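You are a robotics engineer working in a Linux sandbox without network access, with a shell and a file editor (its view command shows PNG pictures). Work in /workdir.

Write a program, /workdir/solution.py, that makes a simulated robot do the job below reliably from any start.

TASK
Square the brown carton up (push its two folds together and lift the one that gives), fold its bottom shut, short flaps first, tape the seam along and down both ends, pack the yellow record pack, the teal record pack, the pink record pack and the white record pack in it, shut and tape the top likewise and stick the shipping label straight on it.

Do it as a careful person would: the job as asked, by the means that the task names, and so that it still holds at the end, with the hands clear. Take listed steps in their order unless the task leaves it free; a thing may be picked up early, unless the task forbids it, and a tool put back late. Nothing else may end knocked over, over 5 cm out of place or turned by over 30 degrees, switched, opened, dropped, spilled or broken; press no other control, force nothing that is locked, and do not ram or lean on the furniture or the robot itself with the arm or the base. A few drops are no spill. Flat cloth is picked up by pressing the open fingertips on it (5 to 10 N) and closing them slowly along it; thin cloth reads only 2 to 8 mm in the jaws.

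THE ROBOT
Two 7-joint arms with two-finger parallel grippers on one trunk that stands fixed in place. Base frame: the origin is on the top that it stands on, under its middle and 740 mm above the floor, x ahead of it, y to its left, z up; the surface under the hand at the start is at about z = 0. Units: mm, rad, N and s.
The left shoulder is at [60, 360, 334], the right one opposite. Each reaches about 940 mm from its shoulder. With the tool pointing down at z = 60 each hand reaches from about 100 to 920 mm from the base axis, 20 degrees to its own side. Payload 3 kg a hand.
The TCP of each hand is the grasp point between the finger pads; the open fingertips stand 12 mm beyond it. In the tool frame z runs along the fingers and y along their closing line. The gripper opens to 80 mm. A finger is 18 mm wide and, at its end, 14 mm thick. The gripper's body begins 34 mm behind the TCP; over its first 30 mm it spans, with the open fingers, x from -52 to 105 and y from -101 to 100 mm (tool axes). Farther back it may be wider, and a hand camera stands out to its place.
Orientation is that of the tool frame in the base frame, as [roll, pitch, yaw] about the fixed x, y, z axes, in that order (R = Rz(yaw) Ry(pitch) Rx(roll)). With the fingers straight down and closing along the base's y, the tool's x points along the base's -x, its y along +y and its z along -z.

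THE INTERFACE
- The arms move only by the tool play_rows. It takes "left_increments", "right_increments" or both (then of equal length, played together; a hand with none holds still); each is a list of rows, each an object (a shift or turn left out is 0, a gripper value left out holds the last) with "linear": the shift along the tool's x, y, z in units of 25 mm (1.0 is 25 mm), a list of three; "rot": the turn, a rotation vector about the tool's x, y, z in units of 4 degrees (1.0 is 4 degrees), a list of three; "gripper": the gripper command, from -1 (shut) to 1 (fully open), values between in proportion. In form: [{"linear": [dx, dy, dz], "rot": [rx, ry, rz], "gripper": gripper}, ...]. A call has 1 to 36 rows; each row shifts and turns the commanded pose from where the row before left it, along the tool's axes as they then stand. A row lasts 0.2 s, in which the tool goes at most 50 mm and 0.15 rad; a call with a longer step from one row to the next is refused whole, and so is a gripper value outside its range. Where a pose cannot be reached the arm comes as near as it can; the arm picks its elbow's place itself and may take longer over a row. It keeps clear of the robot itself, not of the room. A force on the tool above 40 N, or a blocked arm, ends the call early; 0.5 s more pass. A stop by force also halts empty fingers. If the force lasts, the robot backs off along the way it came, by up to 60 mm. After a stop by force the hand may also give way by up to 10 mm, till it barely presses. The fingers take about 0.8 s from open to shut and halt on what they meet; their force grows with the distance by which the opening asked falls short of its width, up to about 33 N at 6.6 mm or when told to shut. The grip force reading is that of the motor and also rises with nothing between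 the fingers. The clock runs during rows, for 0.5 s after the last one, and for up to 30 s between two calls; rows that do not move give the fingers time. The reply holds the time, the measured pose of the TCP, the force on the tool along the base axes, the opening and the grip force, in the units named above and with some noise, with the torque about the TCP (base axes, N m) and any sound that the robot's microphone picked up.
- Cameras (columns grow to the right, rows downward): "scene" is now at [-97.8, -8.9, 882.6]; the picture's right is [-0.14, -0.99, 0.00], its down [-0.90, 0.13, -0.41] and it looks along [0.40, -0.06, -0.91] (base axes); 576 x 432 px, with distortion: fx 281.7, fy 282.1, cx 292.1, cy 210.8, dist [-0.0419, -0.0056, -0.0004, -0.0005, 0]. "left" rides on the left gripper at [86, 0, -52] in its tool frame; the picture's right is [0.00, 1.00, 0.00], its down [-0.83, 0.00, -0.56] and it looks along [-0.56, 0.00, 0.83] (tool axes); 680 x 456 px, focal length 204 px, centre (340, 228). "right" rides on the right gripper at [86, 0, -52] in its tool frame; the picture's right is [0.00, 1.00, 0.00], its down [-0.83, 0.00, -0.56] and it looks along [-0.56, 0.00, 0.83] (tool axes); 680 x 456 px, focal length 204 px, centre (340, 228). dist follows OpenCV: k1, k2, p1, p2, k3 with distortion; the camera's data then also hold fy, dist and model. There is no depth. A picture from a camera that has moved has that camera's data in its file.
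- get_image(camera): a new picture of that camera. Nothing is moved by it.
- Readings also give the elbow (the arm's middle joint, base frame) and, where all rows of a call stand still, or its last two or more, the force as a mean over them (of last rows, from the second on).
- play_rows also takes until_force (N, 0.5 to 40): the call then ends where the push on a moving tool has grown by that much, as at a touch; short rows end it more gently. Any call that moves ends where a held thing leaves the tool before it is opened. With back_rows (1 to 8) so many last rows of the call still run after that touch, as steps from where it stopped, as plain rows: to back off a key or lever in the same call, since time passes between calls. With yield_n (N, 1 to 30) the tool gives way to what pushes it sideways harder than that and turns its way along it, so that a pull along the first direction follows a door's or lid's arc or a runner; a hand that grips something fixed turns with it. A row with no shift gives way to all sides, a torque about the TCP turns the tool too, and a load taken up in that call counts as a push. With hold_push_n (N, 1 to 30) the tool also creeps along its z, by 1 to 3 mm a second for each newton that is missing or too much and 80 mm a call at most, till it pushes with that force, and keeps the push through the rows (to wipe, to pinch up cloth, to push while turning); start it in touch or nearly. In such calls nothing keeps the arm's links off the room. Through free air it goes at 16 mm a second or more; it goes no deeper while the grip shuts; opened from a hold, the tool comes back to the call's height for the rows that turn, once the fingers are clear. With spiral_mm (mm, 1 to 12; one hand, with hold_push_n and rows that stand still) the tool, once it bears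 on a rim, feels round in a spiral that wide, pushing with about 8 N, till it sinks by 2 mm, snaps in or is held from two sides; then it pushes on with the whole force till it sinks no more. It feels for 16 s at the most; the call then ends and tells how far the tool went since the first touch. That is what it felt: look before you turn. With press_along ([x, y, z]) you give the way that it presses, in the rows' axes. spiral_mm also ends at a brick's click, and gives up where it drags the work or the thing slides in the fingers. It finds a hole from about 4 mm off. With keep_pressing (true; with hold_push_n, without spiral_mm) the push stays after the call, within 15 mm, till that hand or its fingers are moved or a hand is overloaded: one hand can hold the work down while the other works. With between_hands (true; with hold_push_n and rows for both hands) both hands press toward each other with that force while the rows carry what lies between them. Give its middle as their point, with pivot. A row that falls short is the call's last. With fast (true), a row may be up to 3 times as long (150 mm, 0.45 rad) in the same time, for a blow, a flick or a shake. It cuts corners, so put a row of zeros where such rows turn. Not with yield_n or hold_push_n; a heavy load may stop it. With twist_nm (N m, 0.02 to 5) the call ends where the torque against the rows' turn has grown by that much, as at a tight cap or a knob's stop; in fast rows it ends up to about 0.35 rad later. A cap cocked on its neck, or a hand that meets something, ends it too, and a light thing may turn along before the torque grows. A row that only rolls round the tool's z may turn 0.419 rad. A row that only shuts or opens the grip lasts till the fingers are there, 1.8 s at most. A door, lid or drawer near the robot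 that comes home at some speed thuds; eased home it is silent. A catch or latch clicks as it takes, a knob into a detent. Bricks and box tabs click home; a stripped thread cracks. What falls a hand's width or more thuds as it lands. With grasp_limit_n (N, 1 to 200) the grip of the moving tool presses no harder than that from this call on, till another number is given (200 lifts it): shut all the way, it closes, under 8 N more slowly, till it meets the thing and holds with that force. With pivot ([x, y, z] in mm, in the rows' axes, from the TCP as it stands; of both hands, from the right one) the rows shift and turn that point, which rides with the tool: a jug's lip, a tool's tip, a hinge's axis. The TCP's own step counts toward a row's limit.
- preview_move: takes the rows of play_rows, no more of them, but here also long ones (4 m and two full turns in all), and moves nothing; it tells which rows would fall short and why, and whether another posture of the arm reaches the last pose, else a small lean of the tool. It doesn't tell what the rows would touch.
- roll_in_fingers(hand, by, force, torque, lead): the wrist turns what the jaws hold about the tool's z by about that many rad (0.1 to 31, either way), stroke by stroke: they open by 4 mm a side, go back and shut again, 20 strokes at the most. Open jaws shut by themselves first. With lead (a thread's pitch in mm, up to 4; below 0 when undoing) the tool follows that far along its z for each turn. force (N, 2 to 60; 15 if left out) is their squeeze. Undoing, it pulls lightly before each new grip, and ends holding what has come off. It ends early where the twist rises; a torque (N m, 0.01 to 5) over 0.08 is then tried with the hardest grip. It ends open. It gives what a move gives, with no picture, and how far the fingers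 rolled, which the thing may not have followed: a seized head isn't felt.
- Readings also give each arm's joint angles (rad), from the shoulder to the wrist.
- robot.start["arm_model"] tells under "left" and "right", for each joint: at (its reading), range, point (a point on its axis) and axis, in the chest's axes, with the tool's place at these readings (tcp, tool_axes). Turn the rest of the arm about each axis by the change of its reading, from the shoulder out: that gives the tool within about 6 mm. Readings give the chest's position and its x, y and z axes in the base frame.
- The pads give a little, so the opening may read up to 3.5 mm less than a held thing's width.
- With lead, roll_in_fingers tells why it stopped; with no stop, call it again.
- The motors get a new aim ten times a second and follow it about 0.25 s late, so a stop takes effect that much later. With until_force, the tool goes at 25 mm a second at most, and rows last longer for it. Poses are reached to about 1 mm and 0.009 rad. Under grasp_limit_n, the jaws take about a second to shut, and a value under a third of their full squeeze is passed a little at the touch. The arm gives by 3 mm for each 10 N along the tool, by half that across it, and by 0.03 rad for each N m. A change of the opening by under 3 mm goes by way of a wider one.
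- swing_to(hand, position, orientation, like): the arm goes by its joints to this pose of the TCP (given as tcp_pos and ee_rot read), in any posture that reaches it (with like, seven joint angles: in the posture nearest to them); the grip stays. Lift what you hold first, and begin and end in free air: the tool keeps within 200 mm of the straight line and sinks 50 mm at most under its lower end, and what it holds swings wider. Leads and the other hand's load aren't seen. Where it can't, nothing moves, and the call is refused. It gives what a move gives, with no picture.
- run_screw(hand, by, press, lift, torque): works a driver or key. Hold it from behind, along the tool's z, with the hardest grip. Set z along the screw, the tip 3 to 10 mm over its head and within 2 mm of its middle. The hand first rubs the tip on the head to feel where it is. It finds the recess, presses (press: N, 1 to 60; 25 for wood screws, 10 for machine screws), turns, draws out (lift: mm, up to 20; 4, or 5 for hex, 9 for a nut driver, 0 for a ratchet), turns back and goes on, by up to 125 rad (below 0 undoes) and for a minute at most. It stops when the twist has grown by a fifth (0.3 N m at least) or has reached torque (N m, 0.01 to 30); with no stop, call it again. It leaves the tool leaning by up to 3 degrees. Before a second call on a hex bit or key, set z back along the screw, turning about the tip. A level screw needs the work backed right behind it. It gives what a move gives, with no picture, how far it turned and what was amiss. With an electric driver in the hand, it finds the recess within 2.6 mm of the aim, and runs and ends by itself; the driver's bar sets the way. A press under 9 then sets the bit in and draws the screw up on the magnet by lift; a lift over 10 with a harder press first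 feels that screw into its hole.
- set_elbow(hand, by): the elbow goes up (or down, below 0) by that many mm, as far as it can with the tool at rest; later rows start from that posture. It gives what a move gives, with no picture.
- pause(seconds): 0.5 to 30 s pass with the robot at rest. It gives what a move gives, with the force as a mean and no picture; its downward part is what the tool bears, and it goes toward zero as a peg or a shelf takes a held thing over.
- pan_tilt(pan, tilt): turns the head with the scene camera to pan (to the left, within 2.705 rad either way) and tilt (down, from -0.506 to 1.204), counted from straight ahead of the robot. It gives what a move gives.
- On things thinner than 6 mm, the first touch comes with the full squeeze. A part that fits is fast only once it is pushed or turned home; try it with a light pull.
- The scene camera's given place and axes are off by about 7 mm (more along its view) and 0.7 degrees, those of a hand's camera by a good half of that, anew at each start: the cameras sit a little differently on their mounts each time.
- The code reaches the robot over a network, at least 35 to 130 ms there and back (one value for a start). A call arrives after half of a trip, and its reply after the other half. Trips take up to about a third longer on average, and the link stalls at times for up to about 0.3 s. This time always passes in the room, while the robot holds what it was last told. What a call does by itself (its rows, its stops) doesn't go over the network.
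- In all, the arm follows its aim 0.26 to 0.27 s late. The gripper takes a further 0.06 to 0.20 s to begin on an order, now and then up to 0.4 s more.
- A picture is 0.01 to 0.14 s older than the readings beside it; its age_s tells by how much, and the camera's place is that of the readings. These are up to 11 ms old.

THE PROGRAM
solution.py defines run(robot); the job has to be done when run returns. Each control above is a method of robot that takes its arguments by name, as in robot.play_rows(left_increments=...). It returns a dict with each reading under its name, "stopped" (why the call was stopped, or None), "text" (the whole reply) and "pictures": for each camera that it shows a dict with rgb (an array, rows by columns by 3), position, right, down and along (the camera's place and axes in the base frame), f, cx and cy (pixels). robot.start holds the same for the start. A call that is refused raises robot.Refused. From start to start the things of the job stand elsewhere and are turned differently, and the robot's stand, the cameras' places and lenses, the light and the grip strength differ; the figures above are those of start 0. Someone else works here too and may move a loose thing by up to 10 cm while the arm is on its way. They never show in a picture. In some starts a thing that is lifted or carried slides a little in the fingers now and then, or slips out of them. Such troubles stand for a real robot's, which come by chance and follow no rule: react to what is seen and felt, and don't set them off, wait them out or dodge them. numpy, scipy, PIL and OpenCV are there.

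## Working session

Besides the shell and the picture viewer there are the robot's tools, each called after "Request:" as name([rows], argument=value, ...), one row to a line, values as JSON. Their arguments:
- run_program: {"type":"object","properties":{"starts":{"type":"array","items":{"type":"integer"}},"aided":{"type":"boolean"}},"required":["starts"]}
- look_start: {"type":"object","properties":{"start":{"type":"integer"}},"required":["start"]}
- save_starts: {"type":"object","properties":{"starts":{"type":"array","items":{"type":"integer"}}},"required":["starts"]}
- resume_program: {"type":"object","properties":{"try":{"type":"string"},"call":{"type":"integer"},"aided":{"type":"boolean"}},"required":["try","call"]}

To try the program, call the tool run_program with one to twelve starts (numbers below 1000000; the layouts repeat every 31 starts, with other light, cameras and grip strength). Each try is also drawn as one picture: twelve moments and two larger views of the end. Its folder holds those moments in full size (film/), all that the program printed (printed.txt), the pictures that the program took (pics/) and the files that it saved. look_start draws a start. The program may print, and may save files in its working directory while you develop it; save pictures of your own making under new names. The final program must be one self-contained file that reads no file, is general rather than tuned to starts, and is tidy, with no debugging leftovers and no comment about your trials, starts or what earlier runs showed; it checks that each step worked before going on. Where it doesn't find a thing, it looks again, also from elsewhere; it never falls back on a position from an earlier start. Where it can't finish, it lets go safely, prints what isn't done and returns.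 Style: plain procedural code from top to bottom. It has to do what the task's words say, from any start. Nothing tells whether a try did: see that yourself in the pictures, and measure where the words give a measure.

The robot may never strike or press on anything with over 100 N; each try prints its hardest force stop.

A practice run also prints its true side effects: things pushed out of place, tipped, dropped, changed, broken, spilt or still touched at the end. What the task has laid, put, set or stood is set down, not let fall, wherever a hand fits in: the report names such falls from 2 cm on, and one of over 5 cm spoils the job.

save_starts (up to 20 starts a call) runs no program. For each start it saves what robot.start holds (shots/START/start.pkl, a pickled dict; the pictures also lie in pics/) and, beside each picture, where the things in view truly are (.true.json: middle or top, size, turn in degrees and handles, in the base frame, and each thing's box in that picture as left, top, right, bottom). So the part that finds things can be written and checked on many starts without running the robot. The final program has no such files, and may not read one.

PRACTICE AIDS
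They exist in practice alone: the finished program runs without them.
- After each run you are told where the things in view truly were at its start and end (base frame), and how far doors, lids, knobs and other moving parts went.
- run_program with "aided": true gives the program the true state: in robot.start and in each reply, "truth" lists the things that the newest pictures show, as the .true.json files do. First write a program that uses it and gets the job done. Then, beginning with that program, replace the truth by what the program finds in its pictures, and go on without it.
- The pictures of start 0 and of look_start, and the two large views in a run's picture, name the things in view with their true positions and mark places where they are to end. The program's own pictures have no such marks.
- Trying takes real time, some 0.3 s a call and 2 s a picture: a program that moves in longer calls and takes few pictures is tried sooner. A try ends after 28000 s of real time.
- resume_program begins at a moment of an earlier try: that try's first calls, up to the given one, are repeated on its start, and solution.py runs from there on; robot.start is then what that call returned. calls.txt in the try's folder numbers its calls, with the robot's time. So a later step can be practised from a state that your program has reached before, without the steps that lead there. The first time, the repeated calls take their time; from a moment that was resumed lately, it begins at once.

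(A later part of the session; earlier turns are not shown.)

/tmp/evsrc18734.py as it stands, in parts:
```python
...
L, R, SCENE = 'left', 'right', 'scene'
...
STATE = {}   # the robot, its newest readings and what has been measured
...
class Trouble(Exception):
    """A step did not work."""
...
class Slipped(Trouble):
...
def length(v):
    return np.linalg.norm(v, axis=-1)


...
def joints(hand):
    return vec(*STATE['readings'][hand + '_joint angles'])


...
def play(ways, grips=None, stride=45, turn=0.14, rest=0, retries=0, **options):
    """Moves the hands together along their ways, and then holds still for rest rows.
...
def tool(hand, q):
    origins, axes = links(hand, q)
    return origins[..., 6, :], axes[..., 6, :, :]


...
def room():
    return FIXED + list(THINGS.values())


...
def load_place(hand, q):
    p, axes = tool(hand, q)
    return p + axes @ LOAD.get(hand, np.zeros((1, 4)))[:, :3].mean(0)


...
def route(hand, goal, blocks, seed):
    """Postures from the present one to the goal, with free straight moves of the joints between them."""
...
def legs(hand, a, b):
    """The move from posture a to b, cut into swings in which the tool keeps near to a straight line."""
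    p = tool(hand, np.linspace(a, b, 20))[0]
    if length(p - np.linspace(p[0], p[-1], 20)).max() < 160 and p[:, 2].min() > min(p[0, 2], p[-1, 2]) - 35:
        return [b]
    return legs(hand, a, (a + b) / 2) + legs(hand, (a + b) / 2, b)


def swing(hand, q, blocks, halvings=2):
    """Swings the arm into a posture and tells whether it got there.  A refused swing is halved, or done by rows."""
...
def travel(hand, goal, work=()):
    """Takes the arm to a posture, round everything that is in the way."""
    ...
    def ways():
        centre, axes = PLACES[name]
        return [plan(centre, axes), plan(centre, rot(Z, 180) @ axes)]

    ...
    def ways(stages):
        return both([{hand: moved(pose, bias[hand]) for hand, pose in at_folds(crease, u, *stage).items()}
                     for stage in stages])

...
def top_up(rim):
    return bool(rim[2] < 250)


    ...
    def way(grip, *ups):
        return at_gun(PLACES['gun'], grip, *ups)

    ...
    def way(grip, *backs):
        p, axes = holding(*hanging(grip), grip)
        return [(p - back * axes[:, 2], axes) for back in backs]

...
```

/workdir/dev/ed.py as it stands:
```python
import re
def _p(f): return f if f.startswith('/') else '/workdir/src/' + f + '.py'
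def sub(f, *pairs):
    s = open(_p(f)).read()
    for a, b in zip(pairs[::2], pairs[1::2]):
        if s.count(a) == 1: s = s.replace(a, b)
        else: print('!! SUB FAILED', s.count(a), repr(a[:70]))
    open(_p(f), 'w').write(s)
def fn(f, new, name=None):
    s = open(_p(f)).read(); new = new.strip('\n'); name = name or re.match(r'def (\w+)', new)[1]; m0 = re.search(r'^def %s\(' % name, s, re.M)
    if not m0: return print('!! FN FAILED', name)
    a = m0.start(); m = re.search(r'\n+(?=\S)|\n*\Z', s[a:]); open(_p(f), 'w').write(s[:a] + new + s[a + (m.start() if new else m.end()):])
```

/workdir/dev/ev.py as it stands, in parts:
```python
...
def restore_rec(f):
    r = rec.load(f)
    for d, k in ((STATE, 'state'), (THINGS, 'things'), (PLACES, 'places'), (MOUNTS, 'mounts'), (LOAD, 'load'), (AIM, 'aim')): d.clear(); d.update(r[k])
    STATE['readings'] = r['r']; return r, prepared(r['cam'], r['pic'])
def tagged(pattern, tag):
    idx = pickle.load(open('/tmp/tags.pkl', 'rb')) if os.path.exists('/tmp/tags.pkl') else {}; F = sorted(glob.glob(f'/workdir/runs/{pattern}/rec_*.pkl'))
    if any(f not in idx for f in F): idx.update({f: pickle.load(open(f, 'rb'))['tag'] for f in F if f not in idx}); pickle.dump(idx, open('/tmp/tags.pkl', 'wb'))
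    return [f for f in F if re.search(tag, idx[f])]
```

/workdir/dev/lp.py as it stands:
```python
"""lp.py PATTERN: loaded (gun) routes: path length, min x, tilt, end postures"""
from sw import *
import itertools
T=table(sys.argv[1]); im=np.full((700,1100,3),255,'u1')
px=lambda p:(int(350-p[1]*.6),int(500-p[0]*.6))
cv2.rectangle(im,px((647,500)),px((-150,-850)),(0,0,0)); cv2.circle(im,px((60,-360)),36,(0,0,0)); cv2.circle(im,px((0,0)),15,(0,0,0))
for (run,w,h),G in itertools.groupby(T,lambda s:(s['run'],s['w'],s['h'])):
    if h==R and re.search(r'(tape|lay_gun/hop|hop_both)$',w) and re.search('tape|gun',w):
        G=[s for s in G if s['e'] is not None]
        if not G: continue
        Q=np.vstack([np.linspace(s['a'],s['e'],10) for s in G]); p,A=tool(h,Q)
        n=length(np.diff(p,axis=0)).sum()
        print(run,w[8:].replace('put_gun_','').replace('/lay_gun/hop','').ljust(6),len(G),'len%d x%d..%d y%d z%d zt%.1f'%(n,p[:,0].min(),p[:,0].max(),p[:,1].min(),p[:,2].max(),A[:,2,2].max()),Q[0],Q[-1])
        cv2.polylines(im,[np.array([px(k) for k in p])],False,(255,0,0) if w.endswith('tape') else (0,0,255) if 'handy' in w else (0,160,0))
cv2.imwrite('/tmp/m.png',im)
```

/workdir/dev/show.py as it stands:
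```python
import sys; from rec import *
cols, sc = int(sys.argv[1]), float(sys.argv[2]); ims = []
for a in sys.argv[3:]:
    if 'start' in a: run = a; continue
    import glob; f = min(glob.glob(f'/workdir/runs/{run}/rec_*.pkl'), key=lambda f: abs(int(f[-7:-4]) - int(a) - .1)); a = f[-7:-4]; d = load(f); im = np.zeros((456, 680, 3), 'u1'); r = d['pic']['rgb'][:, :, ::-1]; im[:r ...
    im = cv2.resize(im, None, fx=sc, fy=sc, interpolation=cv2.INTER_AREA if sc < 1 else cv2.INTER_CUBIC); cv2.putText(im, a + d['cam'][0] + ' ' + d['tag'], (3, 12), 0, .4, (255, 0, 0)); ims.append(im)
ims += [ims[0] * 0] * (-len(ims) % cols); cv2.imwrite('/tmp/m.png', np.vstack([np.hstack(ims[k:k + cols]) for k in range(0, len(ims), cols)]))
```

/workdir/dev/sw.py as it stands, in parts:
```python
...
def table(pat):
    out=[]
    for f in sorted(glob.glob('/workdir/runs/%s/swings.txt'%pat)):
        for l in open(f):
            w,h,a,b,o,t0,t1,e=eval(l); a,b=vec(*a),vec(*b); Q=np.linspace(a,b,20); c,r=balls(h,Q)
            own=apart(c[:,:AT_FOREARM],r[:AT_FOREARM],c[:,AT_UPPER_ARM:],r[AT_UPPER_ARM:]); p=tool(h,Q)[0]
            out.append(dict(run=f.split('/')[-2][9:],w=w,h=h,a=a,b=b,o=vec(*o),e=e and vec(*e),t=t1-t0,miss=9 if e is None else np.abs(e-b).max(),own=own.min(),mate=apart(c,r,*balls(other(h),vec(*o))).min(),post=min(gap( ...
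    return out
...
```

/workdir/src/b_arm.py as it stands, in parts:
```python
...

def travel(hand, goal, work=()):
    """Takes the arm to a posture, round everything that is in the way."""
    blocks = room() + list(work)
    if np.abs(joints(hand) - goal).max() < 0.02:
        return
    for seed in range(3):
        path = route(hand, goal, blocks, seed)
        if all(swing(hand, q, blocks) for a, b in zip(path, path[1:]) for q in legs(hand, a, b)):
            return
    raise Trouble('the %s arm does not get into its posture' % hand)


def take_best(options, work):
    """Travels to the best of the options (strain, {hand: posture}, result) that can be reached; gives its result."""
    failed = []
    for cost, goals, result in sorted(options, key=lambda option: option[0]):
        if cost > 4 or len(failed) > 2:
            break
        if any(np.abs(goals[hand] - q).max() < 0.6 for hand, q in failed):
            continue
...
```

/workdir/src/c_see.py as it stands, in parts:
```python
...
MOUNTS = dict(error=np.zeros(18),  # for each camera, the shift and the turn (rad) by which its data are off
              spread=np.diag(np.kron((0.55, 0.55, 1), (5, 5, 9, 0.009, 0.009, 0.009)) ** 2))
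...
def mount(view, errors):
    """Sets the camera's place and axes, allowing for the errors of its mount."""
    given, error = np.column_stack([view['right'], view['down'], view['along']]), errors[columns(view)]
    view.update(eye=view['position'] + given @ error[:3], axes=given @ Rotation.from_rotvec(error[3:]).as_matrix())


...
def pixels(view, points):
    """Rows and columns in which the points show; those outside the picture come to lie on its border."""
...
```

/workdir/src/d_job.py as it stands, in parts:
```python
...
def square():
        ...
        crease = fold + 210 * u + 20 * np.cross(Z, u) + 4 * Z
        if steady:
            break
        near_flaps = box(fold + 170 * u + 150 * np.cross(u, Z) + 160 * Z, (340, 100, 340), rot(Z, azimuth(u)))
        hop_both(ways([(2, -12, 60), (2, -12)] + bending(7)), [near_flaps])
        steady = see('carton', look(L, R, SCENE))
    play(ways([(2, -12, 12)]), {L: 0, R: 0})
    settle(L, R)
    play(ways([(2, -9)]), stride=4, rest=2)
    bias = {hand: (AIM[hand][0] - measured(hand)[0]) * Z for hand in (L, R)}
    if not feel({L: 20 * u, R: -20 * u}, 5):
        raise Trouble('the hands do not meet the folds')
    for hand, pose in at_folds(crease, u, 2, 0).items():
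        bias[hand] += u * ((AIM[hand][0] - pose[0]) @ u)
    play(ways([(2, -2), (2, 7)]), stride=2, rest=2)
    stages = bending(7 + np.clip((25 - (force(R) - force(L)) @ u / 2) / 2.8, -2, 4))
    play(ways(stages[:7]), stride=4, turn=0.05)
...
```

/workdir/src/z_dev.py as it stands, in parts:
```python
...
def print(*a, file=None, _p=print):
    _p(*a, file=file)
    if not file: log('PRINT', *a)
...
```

```bash
cd /workdir; for s in runs/087_start* runs/078_start*; do echo -n "${s#*start} "; grep -E "see#.* carton|shut\.(again|press|brace)" $s/log.txt | awk '/see#/{l=$0} /shut\./{n=$3; sub(/.*\./,"",n); if(n!=p){sub(/.*carton /,"",l); sub(/ sh.*/,"",l); o[++k]=n" "l}; p=n} END{print o[k-2],o[k-1],o[k]}'; done | tr -s ' ' | paste - -; cd dev; python show.py 3 0.62 087_start202 461 462 463 467 468 469
```

```text
187 brace [306. 51.] -90 again [313. 53.] -91 press [311. 52.] -93	193 brace [272. 50.] -90 again [276. 51.] -89 press [274. 50.] -90
198 brace [305. 52.] -90 again [309. 51.] -90 press [304. 51.] -93	199 brace [309. 52.] -90 again [317. 53.] -91 press [314. 53.] -92
200 brace [304. 52.] -90 again [309. 52.] -89 press [305. 52.] -92	202 brace [310. 51.] -90 again [318. 54.] -91 press [308. 51.] -95
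204 brace [307. 51.] -90 again [313. 51.] -90 press [308. 50.] -93	205 brace [307. 51.] -89 again [312. 51.] -89 press [308. 50.] -91
206 brace [310. 50.] -90 again [318. 52.] -92 press [312. 51.] -94	207 brace [307. 50.] -89 again [314. 51.] -91 press [311. 50.] -92
208 brace [307. 51.] -90 again [311. 52.] -90 press [309. 50.] -91	209 brace [306. 52.] -90 again [314. 52.] -91 press [310. 51.] -93
155 brace [307. 50.] -91 again [314. 51.] -91 press [310. 50.] -93	157 press [310. 52.] -93 again [311. 52.] -92 press [310. 51.] -93
158 brace [306. 51.] -90 again [313. 51.] -90 press [307. 50.] -93	159 brace [309. 50.] -90 again [313. 51.] -89 press [309. 50.] -91
160 brace [309. 52.] -90 again [314. 52.] -89 press [311. 51.] -91	161 brace [308. 51.] -91 again [315. 51.] -91 press [312. 50.] -93
163 brace [307. 51.] -90 again [311. 51.] -89 press [307. 51.] -91	164 brace [306. 50.] -90 again [313. 51.] -90 press [308. 51.] -92
165 brace [306. 51.] -91 again [312. 52.] -91 press [309. 51.] -92	166 brace [308. 53.] -90 again [314. 53.] -90 press [309. 53.] -93
170 brace [309. 51.] -90 again [312. 51.] -90 press [309. 50.] -91	172 brace [306. 51.] -90 again [314. 52.] -91 press [311. 52.] -93
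```

View /tmp/m.png

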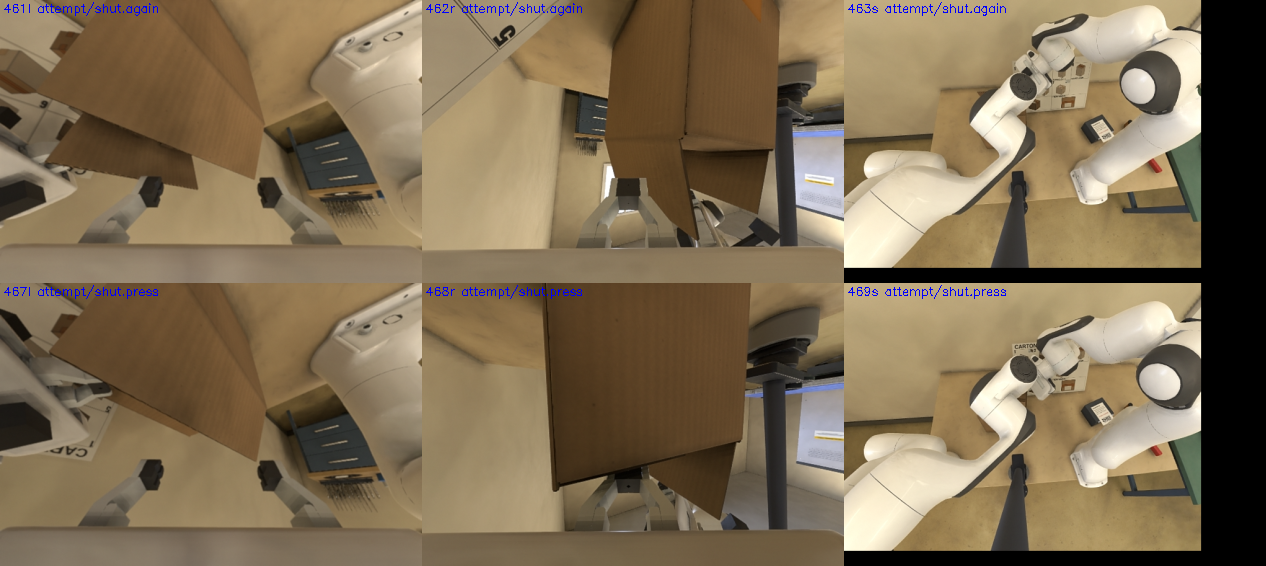

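```bash
cd /workdir/dev; export OMP_NUM_THREADS=1; cat > _e.py <<'E'
from ed import *
fn('b_arm','''def travel(hand, goal, work=()):
    """Takes the arm to a posture, round everything that is in the way."""
    def roundabout(path):
        p = load_place(hand, np.vstack([np.linspace(a, b, 8) for a, b in zip(path, path[1:])]))
        return length(np.diff(p, axis=0)).sum() - length(p[-1] - p[0])

    blocks = room() + list(work)
    if np.abs(joints(hand) - goal).max() < 0.02:
        return
    for seed in range(0, 12, 4):
        path = route(hand, goal, blocks, seed)
        for more in range(seed + 1, seed + 4):
            if roundabout(path) > 500:
                with suppress(Trouble):
                    path = min(path, route(hand, goal, blocks, more), key=roundabout)
        if all(swing(hand, q, blocks) for a, b in zip(path, path[1:]) for q in legs(hand, a, b)):
            return
    raise Trouble('the %s arm does not get into its posture' % hand)
''')
sub('d_job',"play(ways([(2, -9)]), stride=4, rest=2)","play(ways([(2, -9)]), stride=1.5, rest=2)")
E
python _e.py; cat > t1.py <<'E'
from sw import *
import itertools, collections
T=table(sys.argv[1])
for (run,w,h),G in itertools.groupby(T,lambda s:(s['run'],s['w'],s['h'])):
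    G=[s for s in G if s['e'] is not None]
    if not G: continue
    Q=np.vstack([np.linspace(s['a'],s['e'],10) for s in G]); p,A=tool(h,Q)
    x=length(np.diff(p,axis=0)).sum()-length(p[-1]-p[0])
    if x>750: print(run,w[8:],h[0],len(G),'%d'%x,Q[0],Q[-1],p.min(0).round(),p.max(0).round())
E
python t1.py '087*'
```

```text
193 square/hop_both r 8 882 [-2.1  1.1  1.8  2.4 -1.1  1.3 -1.2] [ 0.1  0.6  0.7  2.3 -0.7  0.4 -0.2] [ 353. -609.   80.] [470. 105. 672.]
193 stow.yellow/take_pack/hop r 8 850 [-0.5  0.9  1.7  1.9 -0.9  1.5 -1.6] [ 0.2 -0.3 -0.5  2.5 -0.3  0.9 -1.7] [ 393. -716.  276.] [520. 204. 433.]
198 square/drag/hop l 8 1322 [-2.   0.2  0.6  1.9 -0.2  1.1 -0.6] [0.  0.7 0.9 2.1 0.  1.  0.8] [ 129. -159.  107.] [ 579.  951. 1002.]
199 square/drag/hop l 8 1217 [-2.   0.2  0.6  1.9 -0.2  1.1 -0.6] [0.1 0.6 0.8 2.1 0.  1.1 0.7] [ 129. -201.  106.] [591. 951. 825.]
200 square/drag/hop l 8 1325 [-2.   0.2  0.6  1.9 -0.2  1.1 -0.6] [ 0.2  0.7  0.9  2.  -0.   1.1  0.8] [ 129. -186.  106.] [ 593.  951. 1006.]
200 square/hop_both r 9 885 [-1.9  0.9  1.7  2.3 -1.   1.2 -1.2] [-0.1  0.8  1.   2.2 -1.1  0.5  0. ] [ 396. -733.   80.] [519. 101. 500.]
200 stow.yellow/take_pack/hop r 8 1289 [-0.4  0.8  1.6  1.9 -0.9  1.4 -1.8] [ 0.3 -0.2 -0.6  2.4 -0.2  0.9 -1.7] [ 153. -836.  183.] [517. 180. 432.]
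202 put_gun_handy/lay_gun/hop r 14 1201 [-1.6  1.2  2.1  2.4  0.2  1.7 -2.5] [-2.5 -0.1  0.9  2.7  0.8  0.9  0.5] [-106. -700.  136.] [ 329. -218.  545.]
204 square/drag/hop l 8 851 [-2.   0.2  0.6  1.9 -0.2  1.1 -0.6] [0.5 0.7 0.5 1.7 0.1 1.3 0.6] [ 129. -194.  107.] [570. 951. 654.]
204 stow.yellow/take_pack/hop r 8 1307 [-0.5  0.8  1.6  1.9 -0.9  1.4 -1.7] [ 0.3 -0.1 -0.6  2.4 -0.2  0.9 -1.7] [ 119. -827.  193.] [519. 167. 450.]
206 square/drag/hop l 8 1137 [-2.   0.2  0.6  1.9 -0.2  1.1 -0.6] [0.2 0.6 0.8 2.1 0.2 1.  0.8] [ 130. -207.  108.] [585. 951. 823.]
207 square/drag/hop l 8 1227 [-2.   0.2  0.6  1.9 -0.2  1.1 -0.6] [0.2 0.8 0.8 2.  0.  1.1 0.9] [ 129. -213.  106.] [580. 951. 952.]
208 put_gun_handy/lay_gun/fetch_gun/change_grip l 6 773 [ 0.1  0.6  1.5  1.3 -0.7  1.7 -3.1] [-2.   0.2  0.6  1.9 -0.2  1.1 -0.6] [ 129. -190.  295.] [ 541.  960. 1055.]
209 square/drag/hop l 8 1150 [-2.   0.2  0.6  1.9 -0.2  1.1 -0.6] [0.4 0.7 0.6 1.8 0.2 1.1 0.8] [ 130. -193.  106.] [588. 951. 899.]
```

```bash
cd /workdir/dev; export OMP_NUM_THREADS=1; grep -n -A16 "^def share_of" ../src/c_see.py; cat > ends.py <<'E'
"""ends.py PATTERN: rectified views of the carton's end walls after taping"""
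from ev import *
def rect(v,side):
    rim,u=STATE['rim']; far=np.cross(Z,u)
    b,up=np.meshgrid(np.arange(-50,50,1.),np.arange(15,-95,-1.)); P=rim+108*side*u+b[...,None]*far+up[...,None]*Z
    r,c=pixels(v,P.reshape(-1,3)); return cv2.remap(v['rgb'][:,:,::-1],c.reshape(b.shape).astype('f4'),r.reshape(b.shape).astype('f4'),cv2.INTER_LINEAR)
cols=[]
for d in sorted(glob.glob('/workdir/runs/'+sys.argv[1])):
    run=d.split('/')[-1]; col=[]
    for tag,cam,side in (('turn_over/carry$',L,-1),('turn_over/carry$',R,1),('attempt/lay_label$',L,-1),('taped$',R,1)):
        im=np.zeros((110,100,3),'u1')
        for f in tagged(run,tag)[::-1 if tag=='taped$' else 1]:
            r,v=restore_rec(f)
            if r['cam']==cam: mount(v,MOUNTS['error']); im=rect(v,side); break
        col.append(im)
    cols.append(np.vstack(col))
cv2.imwrite('/tmp/m.png',np.hstack(cols))
E
python ends.py '087*'
```

```text
485:def share_of(colour, views, points):
486-    """The share of the points in sight that show this colour."""
487-    seen = np.vstack([shown(view, points[in_sight(view, points)], 2) for view in views])
488-    like, card = (likeness(seen, np.array(COLOURS[name])) for name in (colour, 'card'))
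489-    return np.sum(like > np.maximum(card, 0.3)) / max(len(seen), 1)
490-
491-
```

View /tmp/m.png

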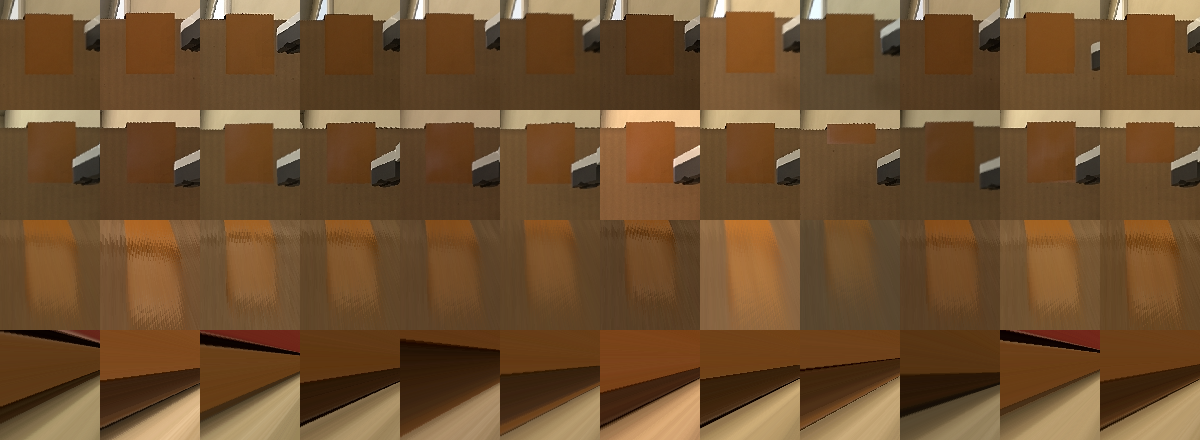

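```bash
cd /workdir/dev; export OMP_NUM_THREADS=1; for s in 206 209 205; do echo $s; grep -E "attempt/tape" ../runs/087_start$s/log.txt | awk '$2<600' | tail -11 | cut -c1-130 | sed 's#attempt/##'; done; cat > t1.py <<'E'
from ev import *
ims=[]
for s in (206,209,205):
    for f in tagged('087_start%d'%s,'turn_over/carry$')[1:3]:
        r,v=restore_rec(f); rim,u=STATE['rim']; rr,c=(int(k[0]) for k in pixels(v,(rim+108*u-25*Z)[None])); h=90 if r['cam']==R else 45
        im=cv2.getRectSubPix(v['rgb'][:,:,::-1].copy(),(2*h,2*h),(c,rr)); ims.append(cv2.resize(cv2.convertScaleAbs(im,alpha=1.5),(360,360),interpolation=cv2.INTER_CUBIC))
cv2.imwrite('/tmp/m.png',np.vstack([np.hstack(ims[::2]),np.hstack(ims[1::2])]))
E
python t1.py
```

```text
206
#245 474 tape/bear_down l(231,62,313) F(0,3,8) w80   
#246 476 tape/bear_down l(231,62,313) F(0,0,9) w80   
#247 480 tape r(319,36,492) F(0,1,4) w22   {'heard': 'rip, rip'}
#248 481 tape/bear_down r(319,36,492) F(0,0,1) w22   
#249 486 tape r(299,-172,449) F(-1,2,1) w22   {'heard': 'rip, rip, rip'}
#250 492 tape r(297,-183,378) F(0,-3,-4) w22   {'heard': 'rip'}
#251 494 tape r(298,-173,385) F(0,-2,-5) w22   
#252 496 tape r(298,-168,390) F(0,-1,-4) w22   
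#253 498 tape r(299,-162,394) F(0,-2,-4) w22   {'heard': 'snap'}
#254 500 tape r(292,-222,452) F(-1,1,-5) w22   
#255 501 tape l(237,122,382) F(1,0,0) w80   
209
#246 475 tape r(339,177,494) F(0,1,4) w22   {'heard': 'rip, rip, rip'}
#247 478 tape l(234,68,324) F(0,0,1) w80   
#248 480 tape l(232,68,313) F(0,1,5) w80   
#249 482 tape/bear_down l(233,68,313) F(1,5,8) w80   
#250 486 tape r(324,41,492) F(0,0,9) w22   {'heard': 'rip, rip'}
#251 487 tape/bear_down r(323,40,492) F(0,-1,0) w22   
#252 492 tape r(297,-167,451) F(0,0,-1) w22   {'heard': 'rip, rip, rip'}
#253 498 tape r(297,-179,380) F(0,-2,-4) w22   {'heard': 'snap, rip'}
#254 501 tape r(297,-169,388) F(0,-3,-4) w22   
#255 503 tape r(292,-217,454) F(1,0,-4) w22   
#256 504 tape l(242,126,384) F(0,1,0) w80   
205
#242 478 tape l(226,60,313) F(0,1,6) w80   
#243 480 tape/bear_down l(226,60,313) F(0,3,11) w80   
#244 483 tape r(315,35,492) F(0,0,7) w22   {'heard': 'rip, rip'}
#245 485 tape/bear_down r(316,35,493) F(0,0,2) w22   
#246 490 tape r(300,-173,450) F(1,0,2) w22   {'heard': 'rip, rip, rip, rip'}
#247 496 tape r(299,-184,378) F(-1,-4,-4) w22   {'heard': 'rip, rip'}
#248 499 tape r(300,-175,386) F(-1,-3,-4) w22   
#249 501 tape r(301,-169,390) F(0,-4,-4) w22   
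#250 502 tape r(301,-164,394) F(0,-4,-4) w22   {'heard': 'snap'}
#251 504 tape r(296,-222,453) F(1,0,-4) w22   
#252 506 tape l(230,120,382) F(0,0,0) w80   
```

View /tmp/m.png

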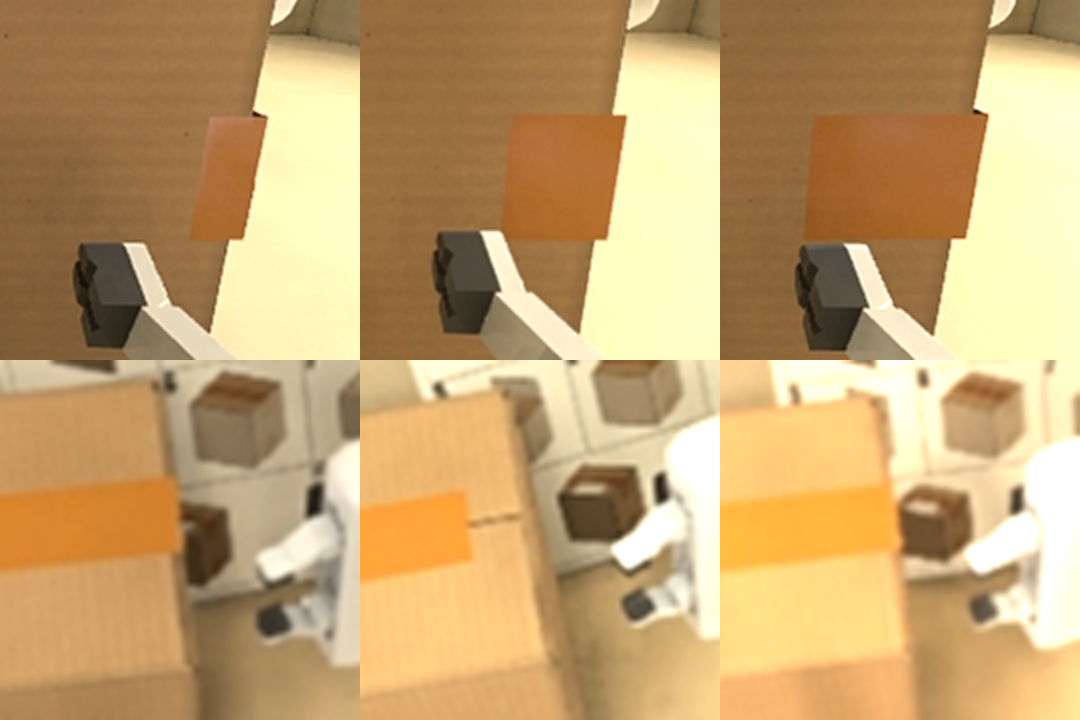

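```bash
cd /workdir/dev; export OMP_NUM_THREADS=1; grep -n -E "ROLLER|^GUN|HANDLE" ../src/c_see.py | head; for d in ../runs/0{67,70,75,78,87}_*; do echo -n "${d##*/} " | sed 's/_start/:/'; grep -E "^#.*[/ ]tape r\(" $d/log.txt | awk '{match($0,/r\([^)]*\)/); split(substr($0,RSTART+2,RLENGTH-3),a,","); if(a[2]<-130){k++; if(k==2){f=$5}; if($0~/snap/){printf "%d%s ",k,f}} else {if($0~/snap/)printf "EARLY "; k=0}} END{print ""}'; done | paste - - - 
```

```text
315:HANDLE, ROLL, ROLLER = vec(-88, -17, 0), vec(36.3, 10, 0), vec(141.3, -50.7, 0)  # the middles of the tape gun's parts
321:    return [solid('red', tuple(HANDLE), (128, 20.5, 26)), disc('orange', ROLL + 24.5 * Z, Z, 53.7, 48),
322:            disc('red', ROLL + 24.5 * Z, Z, 36.3, 20), disc('black', ROLLER + 25 * Z, Z, 12, 12),
346:    return (lift - lowest) * Z - axes @ HANDLE * (X + Y), axes
416:        spot = eye + way * (holding(*tilted(*rest), (HANDLE, np.eye(3)))[0] - eye)[2] / way[2]
067:62 3F(0,-3,-3) 3F(-1,-2,-4) 	067:64 3F(0,-3,-5) 3F(-1,-6,-4) 	067:66 3F(0,-4,-3) 3F(0,-5,-4) 
067:69 	067:73 3F(-2,-4,-4) 3F(0,-5,-4) 	067:74 
067:75 3F(0,-4,-4) 3F(0,-5,-4) 	067:78 3F(0,-3,-5) 3F(-1,-4,-4) 	067:80 3F(0,-4,-4) 3F(0,-7,-3) 
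067:82 	067:85 3F(0,-4,-5) 3F(0,-6,-4) 	067:87 3F(0,-1,-5) 3F(0,-6,-4) 
070:100 6F(0,-4,-4) 5F(0,-5,-4) 	070:106 6F(-1,-3,-3) 5F(-1,-5,-4) 	070:111 5F(-1,-6,-4) 5F(-1,-4,-4) 
070:113 5F(-1,-5,-3) 	070:115 5F(-1,-5,-4) 5F(-1,-5,-3) 	070:117 5F(1,-3,-4) 4F(0,-2,-4) 
070:57 	070:58 5F(0,-5,-5) 5F(0,-4,-3) 	070:59 5F(0,-3,-3) 5F(1,-5,-4) 
070:60 5F(0,-4,-4) 5F(0,-5,-4) 	070:61 5F(0,-4,-4) 	070:74 5F(0,-3,-4) 2F(0,-4,-4) 
075:125 5F(0,-1,-4) 5F(-1,-4,-4) 	075:131 5F(0,-5,-4) 5F(0,-6,-4) 	075:133 5F(-1,-5,-4) 5F(0,-4,-4) 
075:136 5F(-2,-3,-4) 5F(0,-3,-4) 	075:137 5F(0,-3,-4) 5F(-1,-3,-4) 	075:138 5F(0,-4,-4) 5F(0,-4,-5) 
075:140 5F(0,-4,-3) 5F(-1,-6,-3) 	075:142 5F(-1,-4,-3) 1F(-1,-4,-3) 	075:143 5F(0,-2,-4) 5F(0,-4,-4) 
075:144 5F(0,-2,-4) 5F(0,-4,-4) 	075:145 5F(0,-5,-3) 5F(-1,-5,-3) 	075:146 5F(0,-3,-3) 5F(0,-3,-4) 
078:155 5F(0,-6,-5) 5F(0,-4,-3) 	078:157 6F(0,-3,-3) 	078:158 5F(0,-2,-5) 5F(-1,-3,-4) 
078:159 6F(0,-5,-2) 5F(1,-5,-4) 	078:160 5F(0,-2,-4) 4F(-1,-4,-4) 	078:161 EARLY 5F(0,-4,-4) 
078:163 2F(0,-4,-4) 4F(0,-3,-4) 	078:164 2F(-2,-4,-3) 5F(0,-5,-3) 	078:165 5F(0,-4,-3) 5F(0,-4,-4) 
078:166 2F(-1,-5,-4) 5F(0,-5,-4) 	078:170 5F(-1,-5,-4) 5F(0,-4,-4) 	078:172 6F(-1,-4,-4) 5F(-1,-6,-4) 
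087:187 5F(0,-2,-4) 5F(1,-2,-4) 	087:193 5F(0,-4,-4) 5F(-1,-4,-4) 	087:198 5F(0,-3,-4) 5F(0,-3,-4) 
087:199 5F(-1,-3,-4) 5F(0,-3,-4) 	087:200 6F(0,-5,-3) 5F(-1,-6,-4) 	087:202 6F(0,-4,-3) 2F(0,-2,-4) 
087:204 5F(0,-2,-4) 5F(1,-2,-5) 	087:205 5F(-1,-4,-4) 5F(0,-5,-4) 	087:206 5F(0,-3,-4) 5F(1,-4,-5) 
087:207 6F(0,-5,-4) 5F(0,-6,-3) 	087:208 5F(-1,-4,-4) 5F(0,-4,-4) 	087:209 2F(0,-2,-4) 5F(-2,-3,-3) 
```

```bash
cd /workdir/dev; export OMP_NUM_THREADS=1; cat > ends.py <<'E'
"""ends.py PATTERN: per run: bottom left end | seam | right end ;  top left | seam | right"""
from ev import *
def rect(v,side):
    rim,u=STATE['rim']; far=np.cross(Z,u)
    a,b=np.meshgrid(np.arange(-120,120,2.) if side==0 else np.arange(10,-80,-2.)[::side],np.arange(36,-36,-2.)); a,b=a[...,None],b[...,None]
    P=rim+b*far+(a*u+2*Z if side==0 else 108*side*u+a*Z)
    r,c=pixels(v,P.reshape(-1,3)); im=cv2.remap(v['rgb'][:,:,::-1],c.reshape(b.shape[:2]).astype('f4'),r.reshape(b.shape[:2]).astype('f4'),cv2.INTER_LINEAR)
    return cv2.convertScaleAbs(im,alpha=170/max(np.median(im[...,2]),1))
rows=[]
for d in sorted(sum((glob.glob('/workdir/runs/'+p) for p in sys.argv[1:]),[])):
    run=d.split('/')[-1]; parts={}
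    for f in tagged(run,'turn_over/carry$|taped$|tape_end|bare'):
        r,v=restore_rec(f); mount(v,MOUNTS['error']); top=top_up(STATE['rim'][0]); side={L:-1,R:1,SCENE:0}[r['cam']]
        if r['tag'].endswith('taped') and side or 'turn_over' in r['tag'] and top: continue
        parts[top,side]=rect(v,side)
    if not parts: continue
    lab=np.zeros((36,70,3),'u1'); cv2.putText(lab,run.replace('_start',':'),(0,22),0,.45,(255,255,255))
    rows.append(np.pad(np.hstack([lab]+[parts.get((t,s),np.zeros((36,45 if s else 120,3),'u1')) for t in (False,True) for s in (-1,0,1)]),((1,1),(0,4),(0,0))))
n=(len(rows)+1)//2 if len(rows)>8 else len(rows); rows+=[rows[0]*0]*(-len(rows)%n)
cv2.imwrite('/tmp/m.png',np.hstack([np.vstack(rows[k:k+n]) for k in range(0,len(rows),n)]))
E
python ends.py '07[058]*' '087*'
```

```text
(no output)
```

View /tmp/m.png

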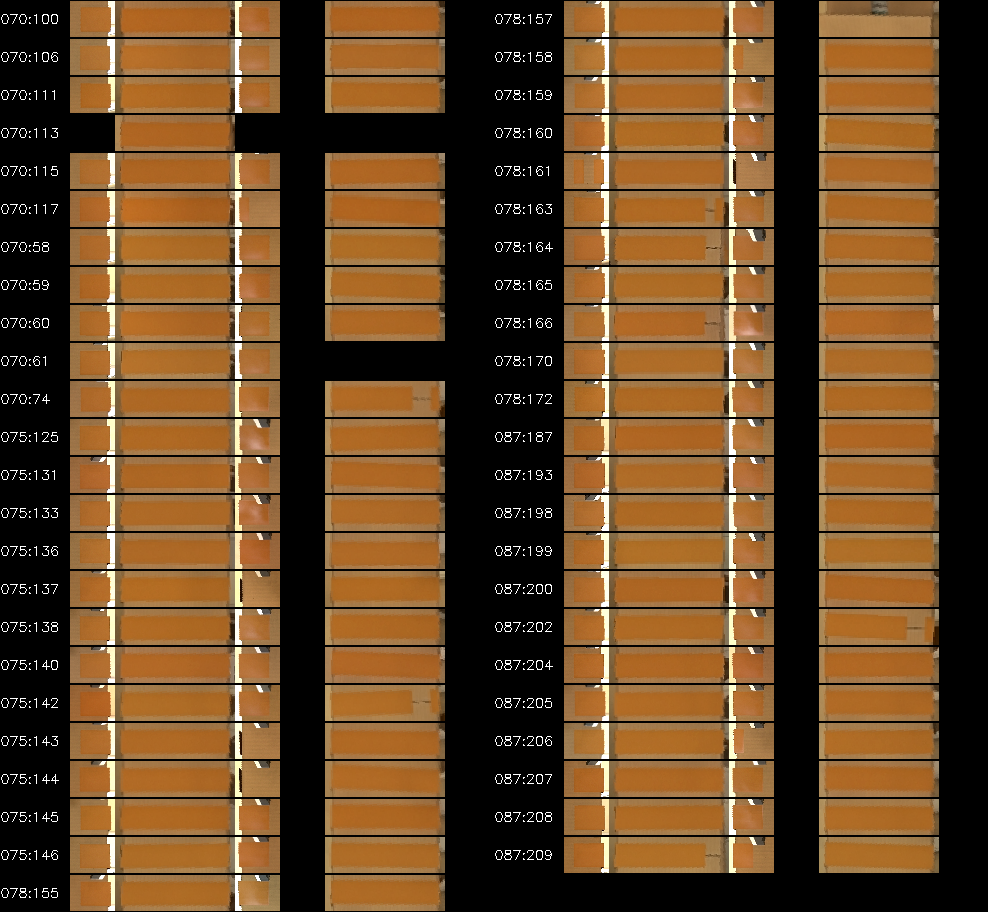

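```bash
cd /workdir/dev; export OMP_NUM_THREADS=1; cat > t1.py <<'E'
from ev import *
ims=[]
for s in ('070_start117','075_start137','075_start143','078_start161'):
    for f in tagged(s,'turn_over/carry$')[1:3]:
        r,v=restore_rec(f); rim,u=STATE['rim']; rr,c=(int(k[0]) for k in pixels(v,(rim+108*u-15*Z)[None])); h=90 if r['cam']==R else 40
        im=cv2.getRectSubPix(v['rgb'][:,:,::-1].copy(),(2*h,2*h),(c,rr)); ims.append(cv2.resize(cv2.convertScaleAbs(im,alpha=1.3),(280,280),interpolation=cv2.INTER_CUBIC))
cv2.imwrite('/tmp/m.png',np.vstack([np.hstack(ims[::2]),np.hstack(ims[1::2])]))
E
python t1.py; for s in 075_start137 078_start161; do grep -E "^#.*[/ ]tape(/bear_down)? " ../runs/$s/log.txt | awk '$2<600' | tail -19 | cut -c1-110 | sed 's#attempt/##' | tr -s ' '; done
```

```text
#212 414 tape r(471,-580,411) F(0,0,-5) w22 
#216 425 tape r(332,219,425) F(0,0,-5) w22 
#218 426 tape r(330,207,424) F(0,0,-4) w22 
#219 429 tape r(328,191,425) F(0,4,-4) w22 {'heard': 'rip'}
#220 435 tape r(328,172,495) F(0,0,3) w22 {'heard': 'rip, rip'}
#221 438 tape l(228,60,324) F(0,0,0) w80 
#222 440 tape l(228,61,313) F(0,2,8) w80 
#223 441 tape/bear_down l(227,60,313) F(1,6,11) w80 
#224 445 tape r(315,34,493) F(0,0,1) w22 {'heard': 'rip, rip'}
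#225 450 tape r(298,-174,450) F(0,1,-1) w22 {'heard': 'rip, rip, rip'}
#226 456 tape r(298,-186,381) F(0,-3,-4) w23 
#227 458 tape r(299,-176,389) F(0,-1,-4) w23 
#228 460 tape r(299,-171,392) F(0,-1,-4) w23 
#229 462 tape r(299,-166,395) F(0,-3,-4) w23 {'heard': 'snap'}
#230 464 tape r(294,-225,454) F(0,0,-4) w23 
#231 465 tape l(233,120,380) F(0,-1,-1) w80 
#214 436 tape r(334,223,424) F(0,0,-5) w22 
#216 437 tape r(334,211,426) F(0,0,-4) w22 
#217 440 tape r(332,194,426) F(0,3,-4) w22 {'heard': 'rip'}
#218 446 tape r(330,177,496) F(0,1,3) w22 {'heard': 'snap, rip, rip'}
#219 449 tape l(228,64,325) F(-1,1,0) w80 
#220 451 tape l(228,63,313) F(0,1,4) w80 
#221 453 tape/bear_down l(228,63,313) F(1,3,8) w80 
#222 454 tape/bear_down l(228,63,313) F(0,4,10) w80 
#223 458 tape r(318,37,494) F(0,0,4) w22 {'heard': 'rip, rip'}
#224 460 tape/bear_down r(318,37,495) F(0,0,1) w22 
#225 465 tape r(299,-171,451) F(1,0,2) w22 {'heard': 'rip, rip, rip'}
#226 471 tape r(298,-183,380) F(-1,-2,-3) w23 
#227 473 tape r(299,-173,388) F(0,-1,-4) w23 
#228 475 tape r(294,-221,454) F(0,0,-4) w22 
#229 477 tape l(233,123,383) F(0,0,0) w80 
```

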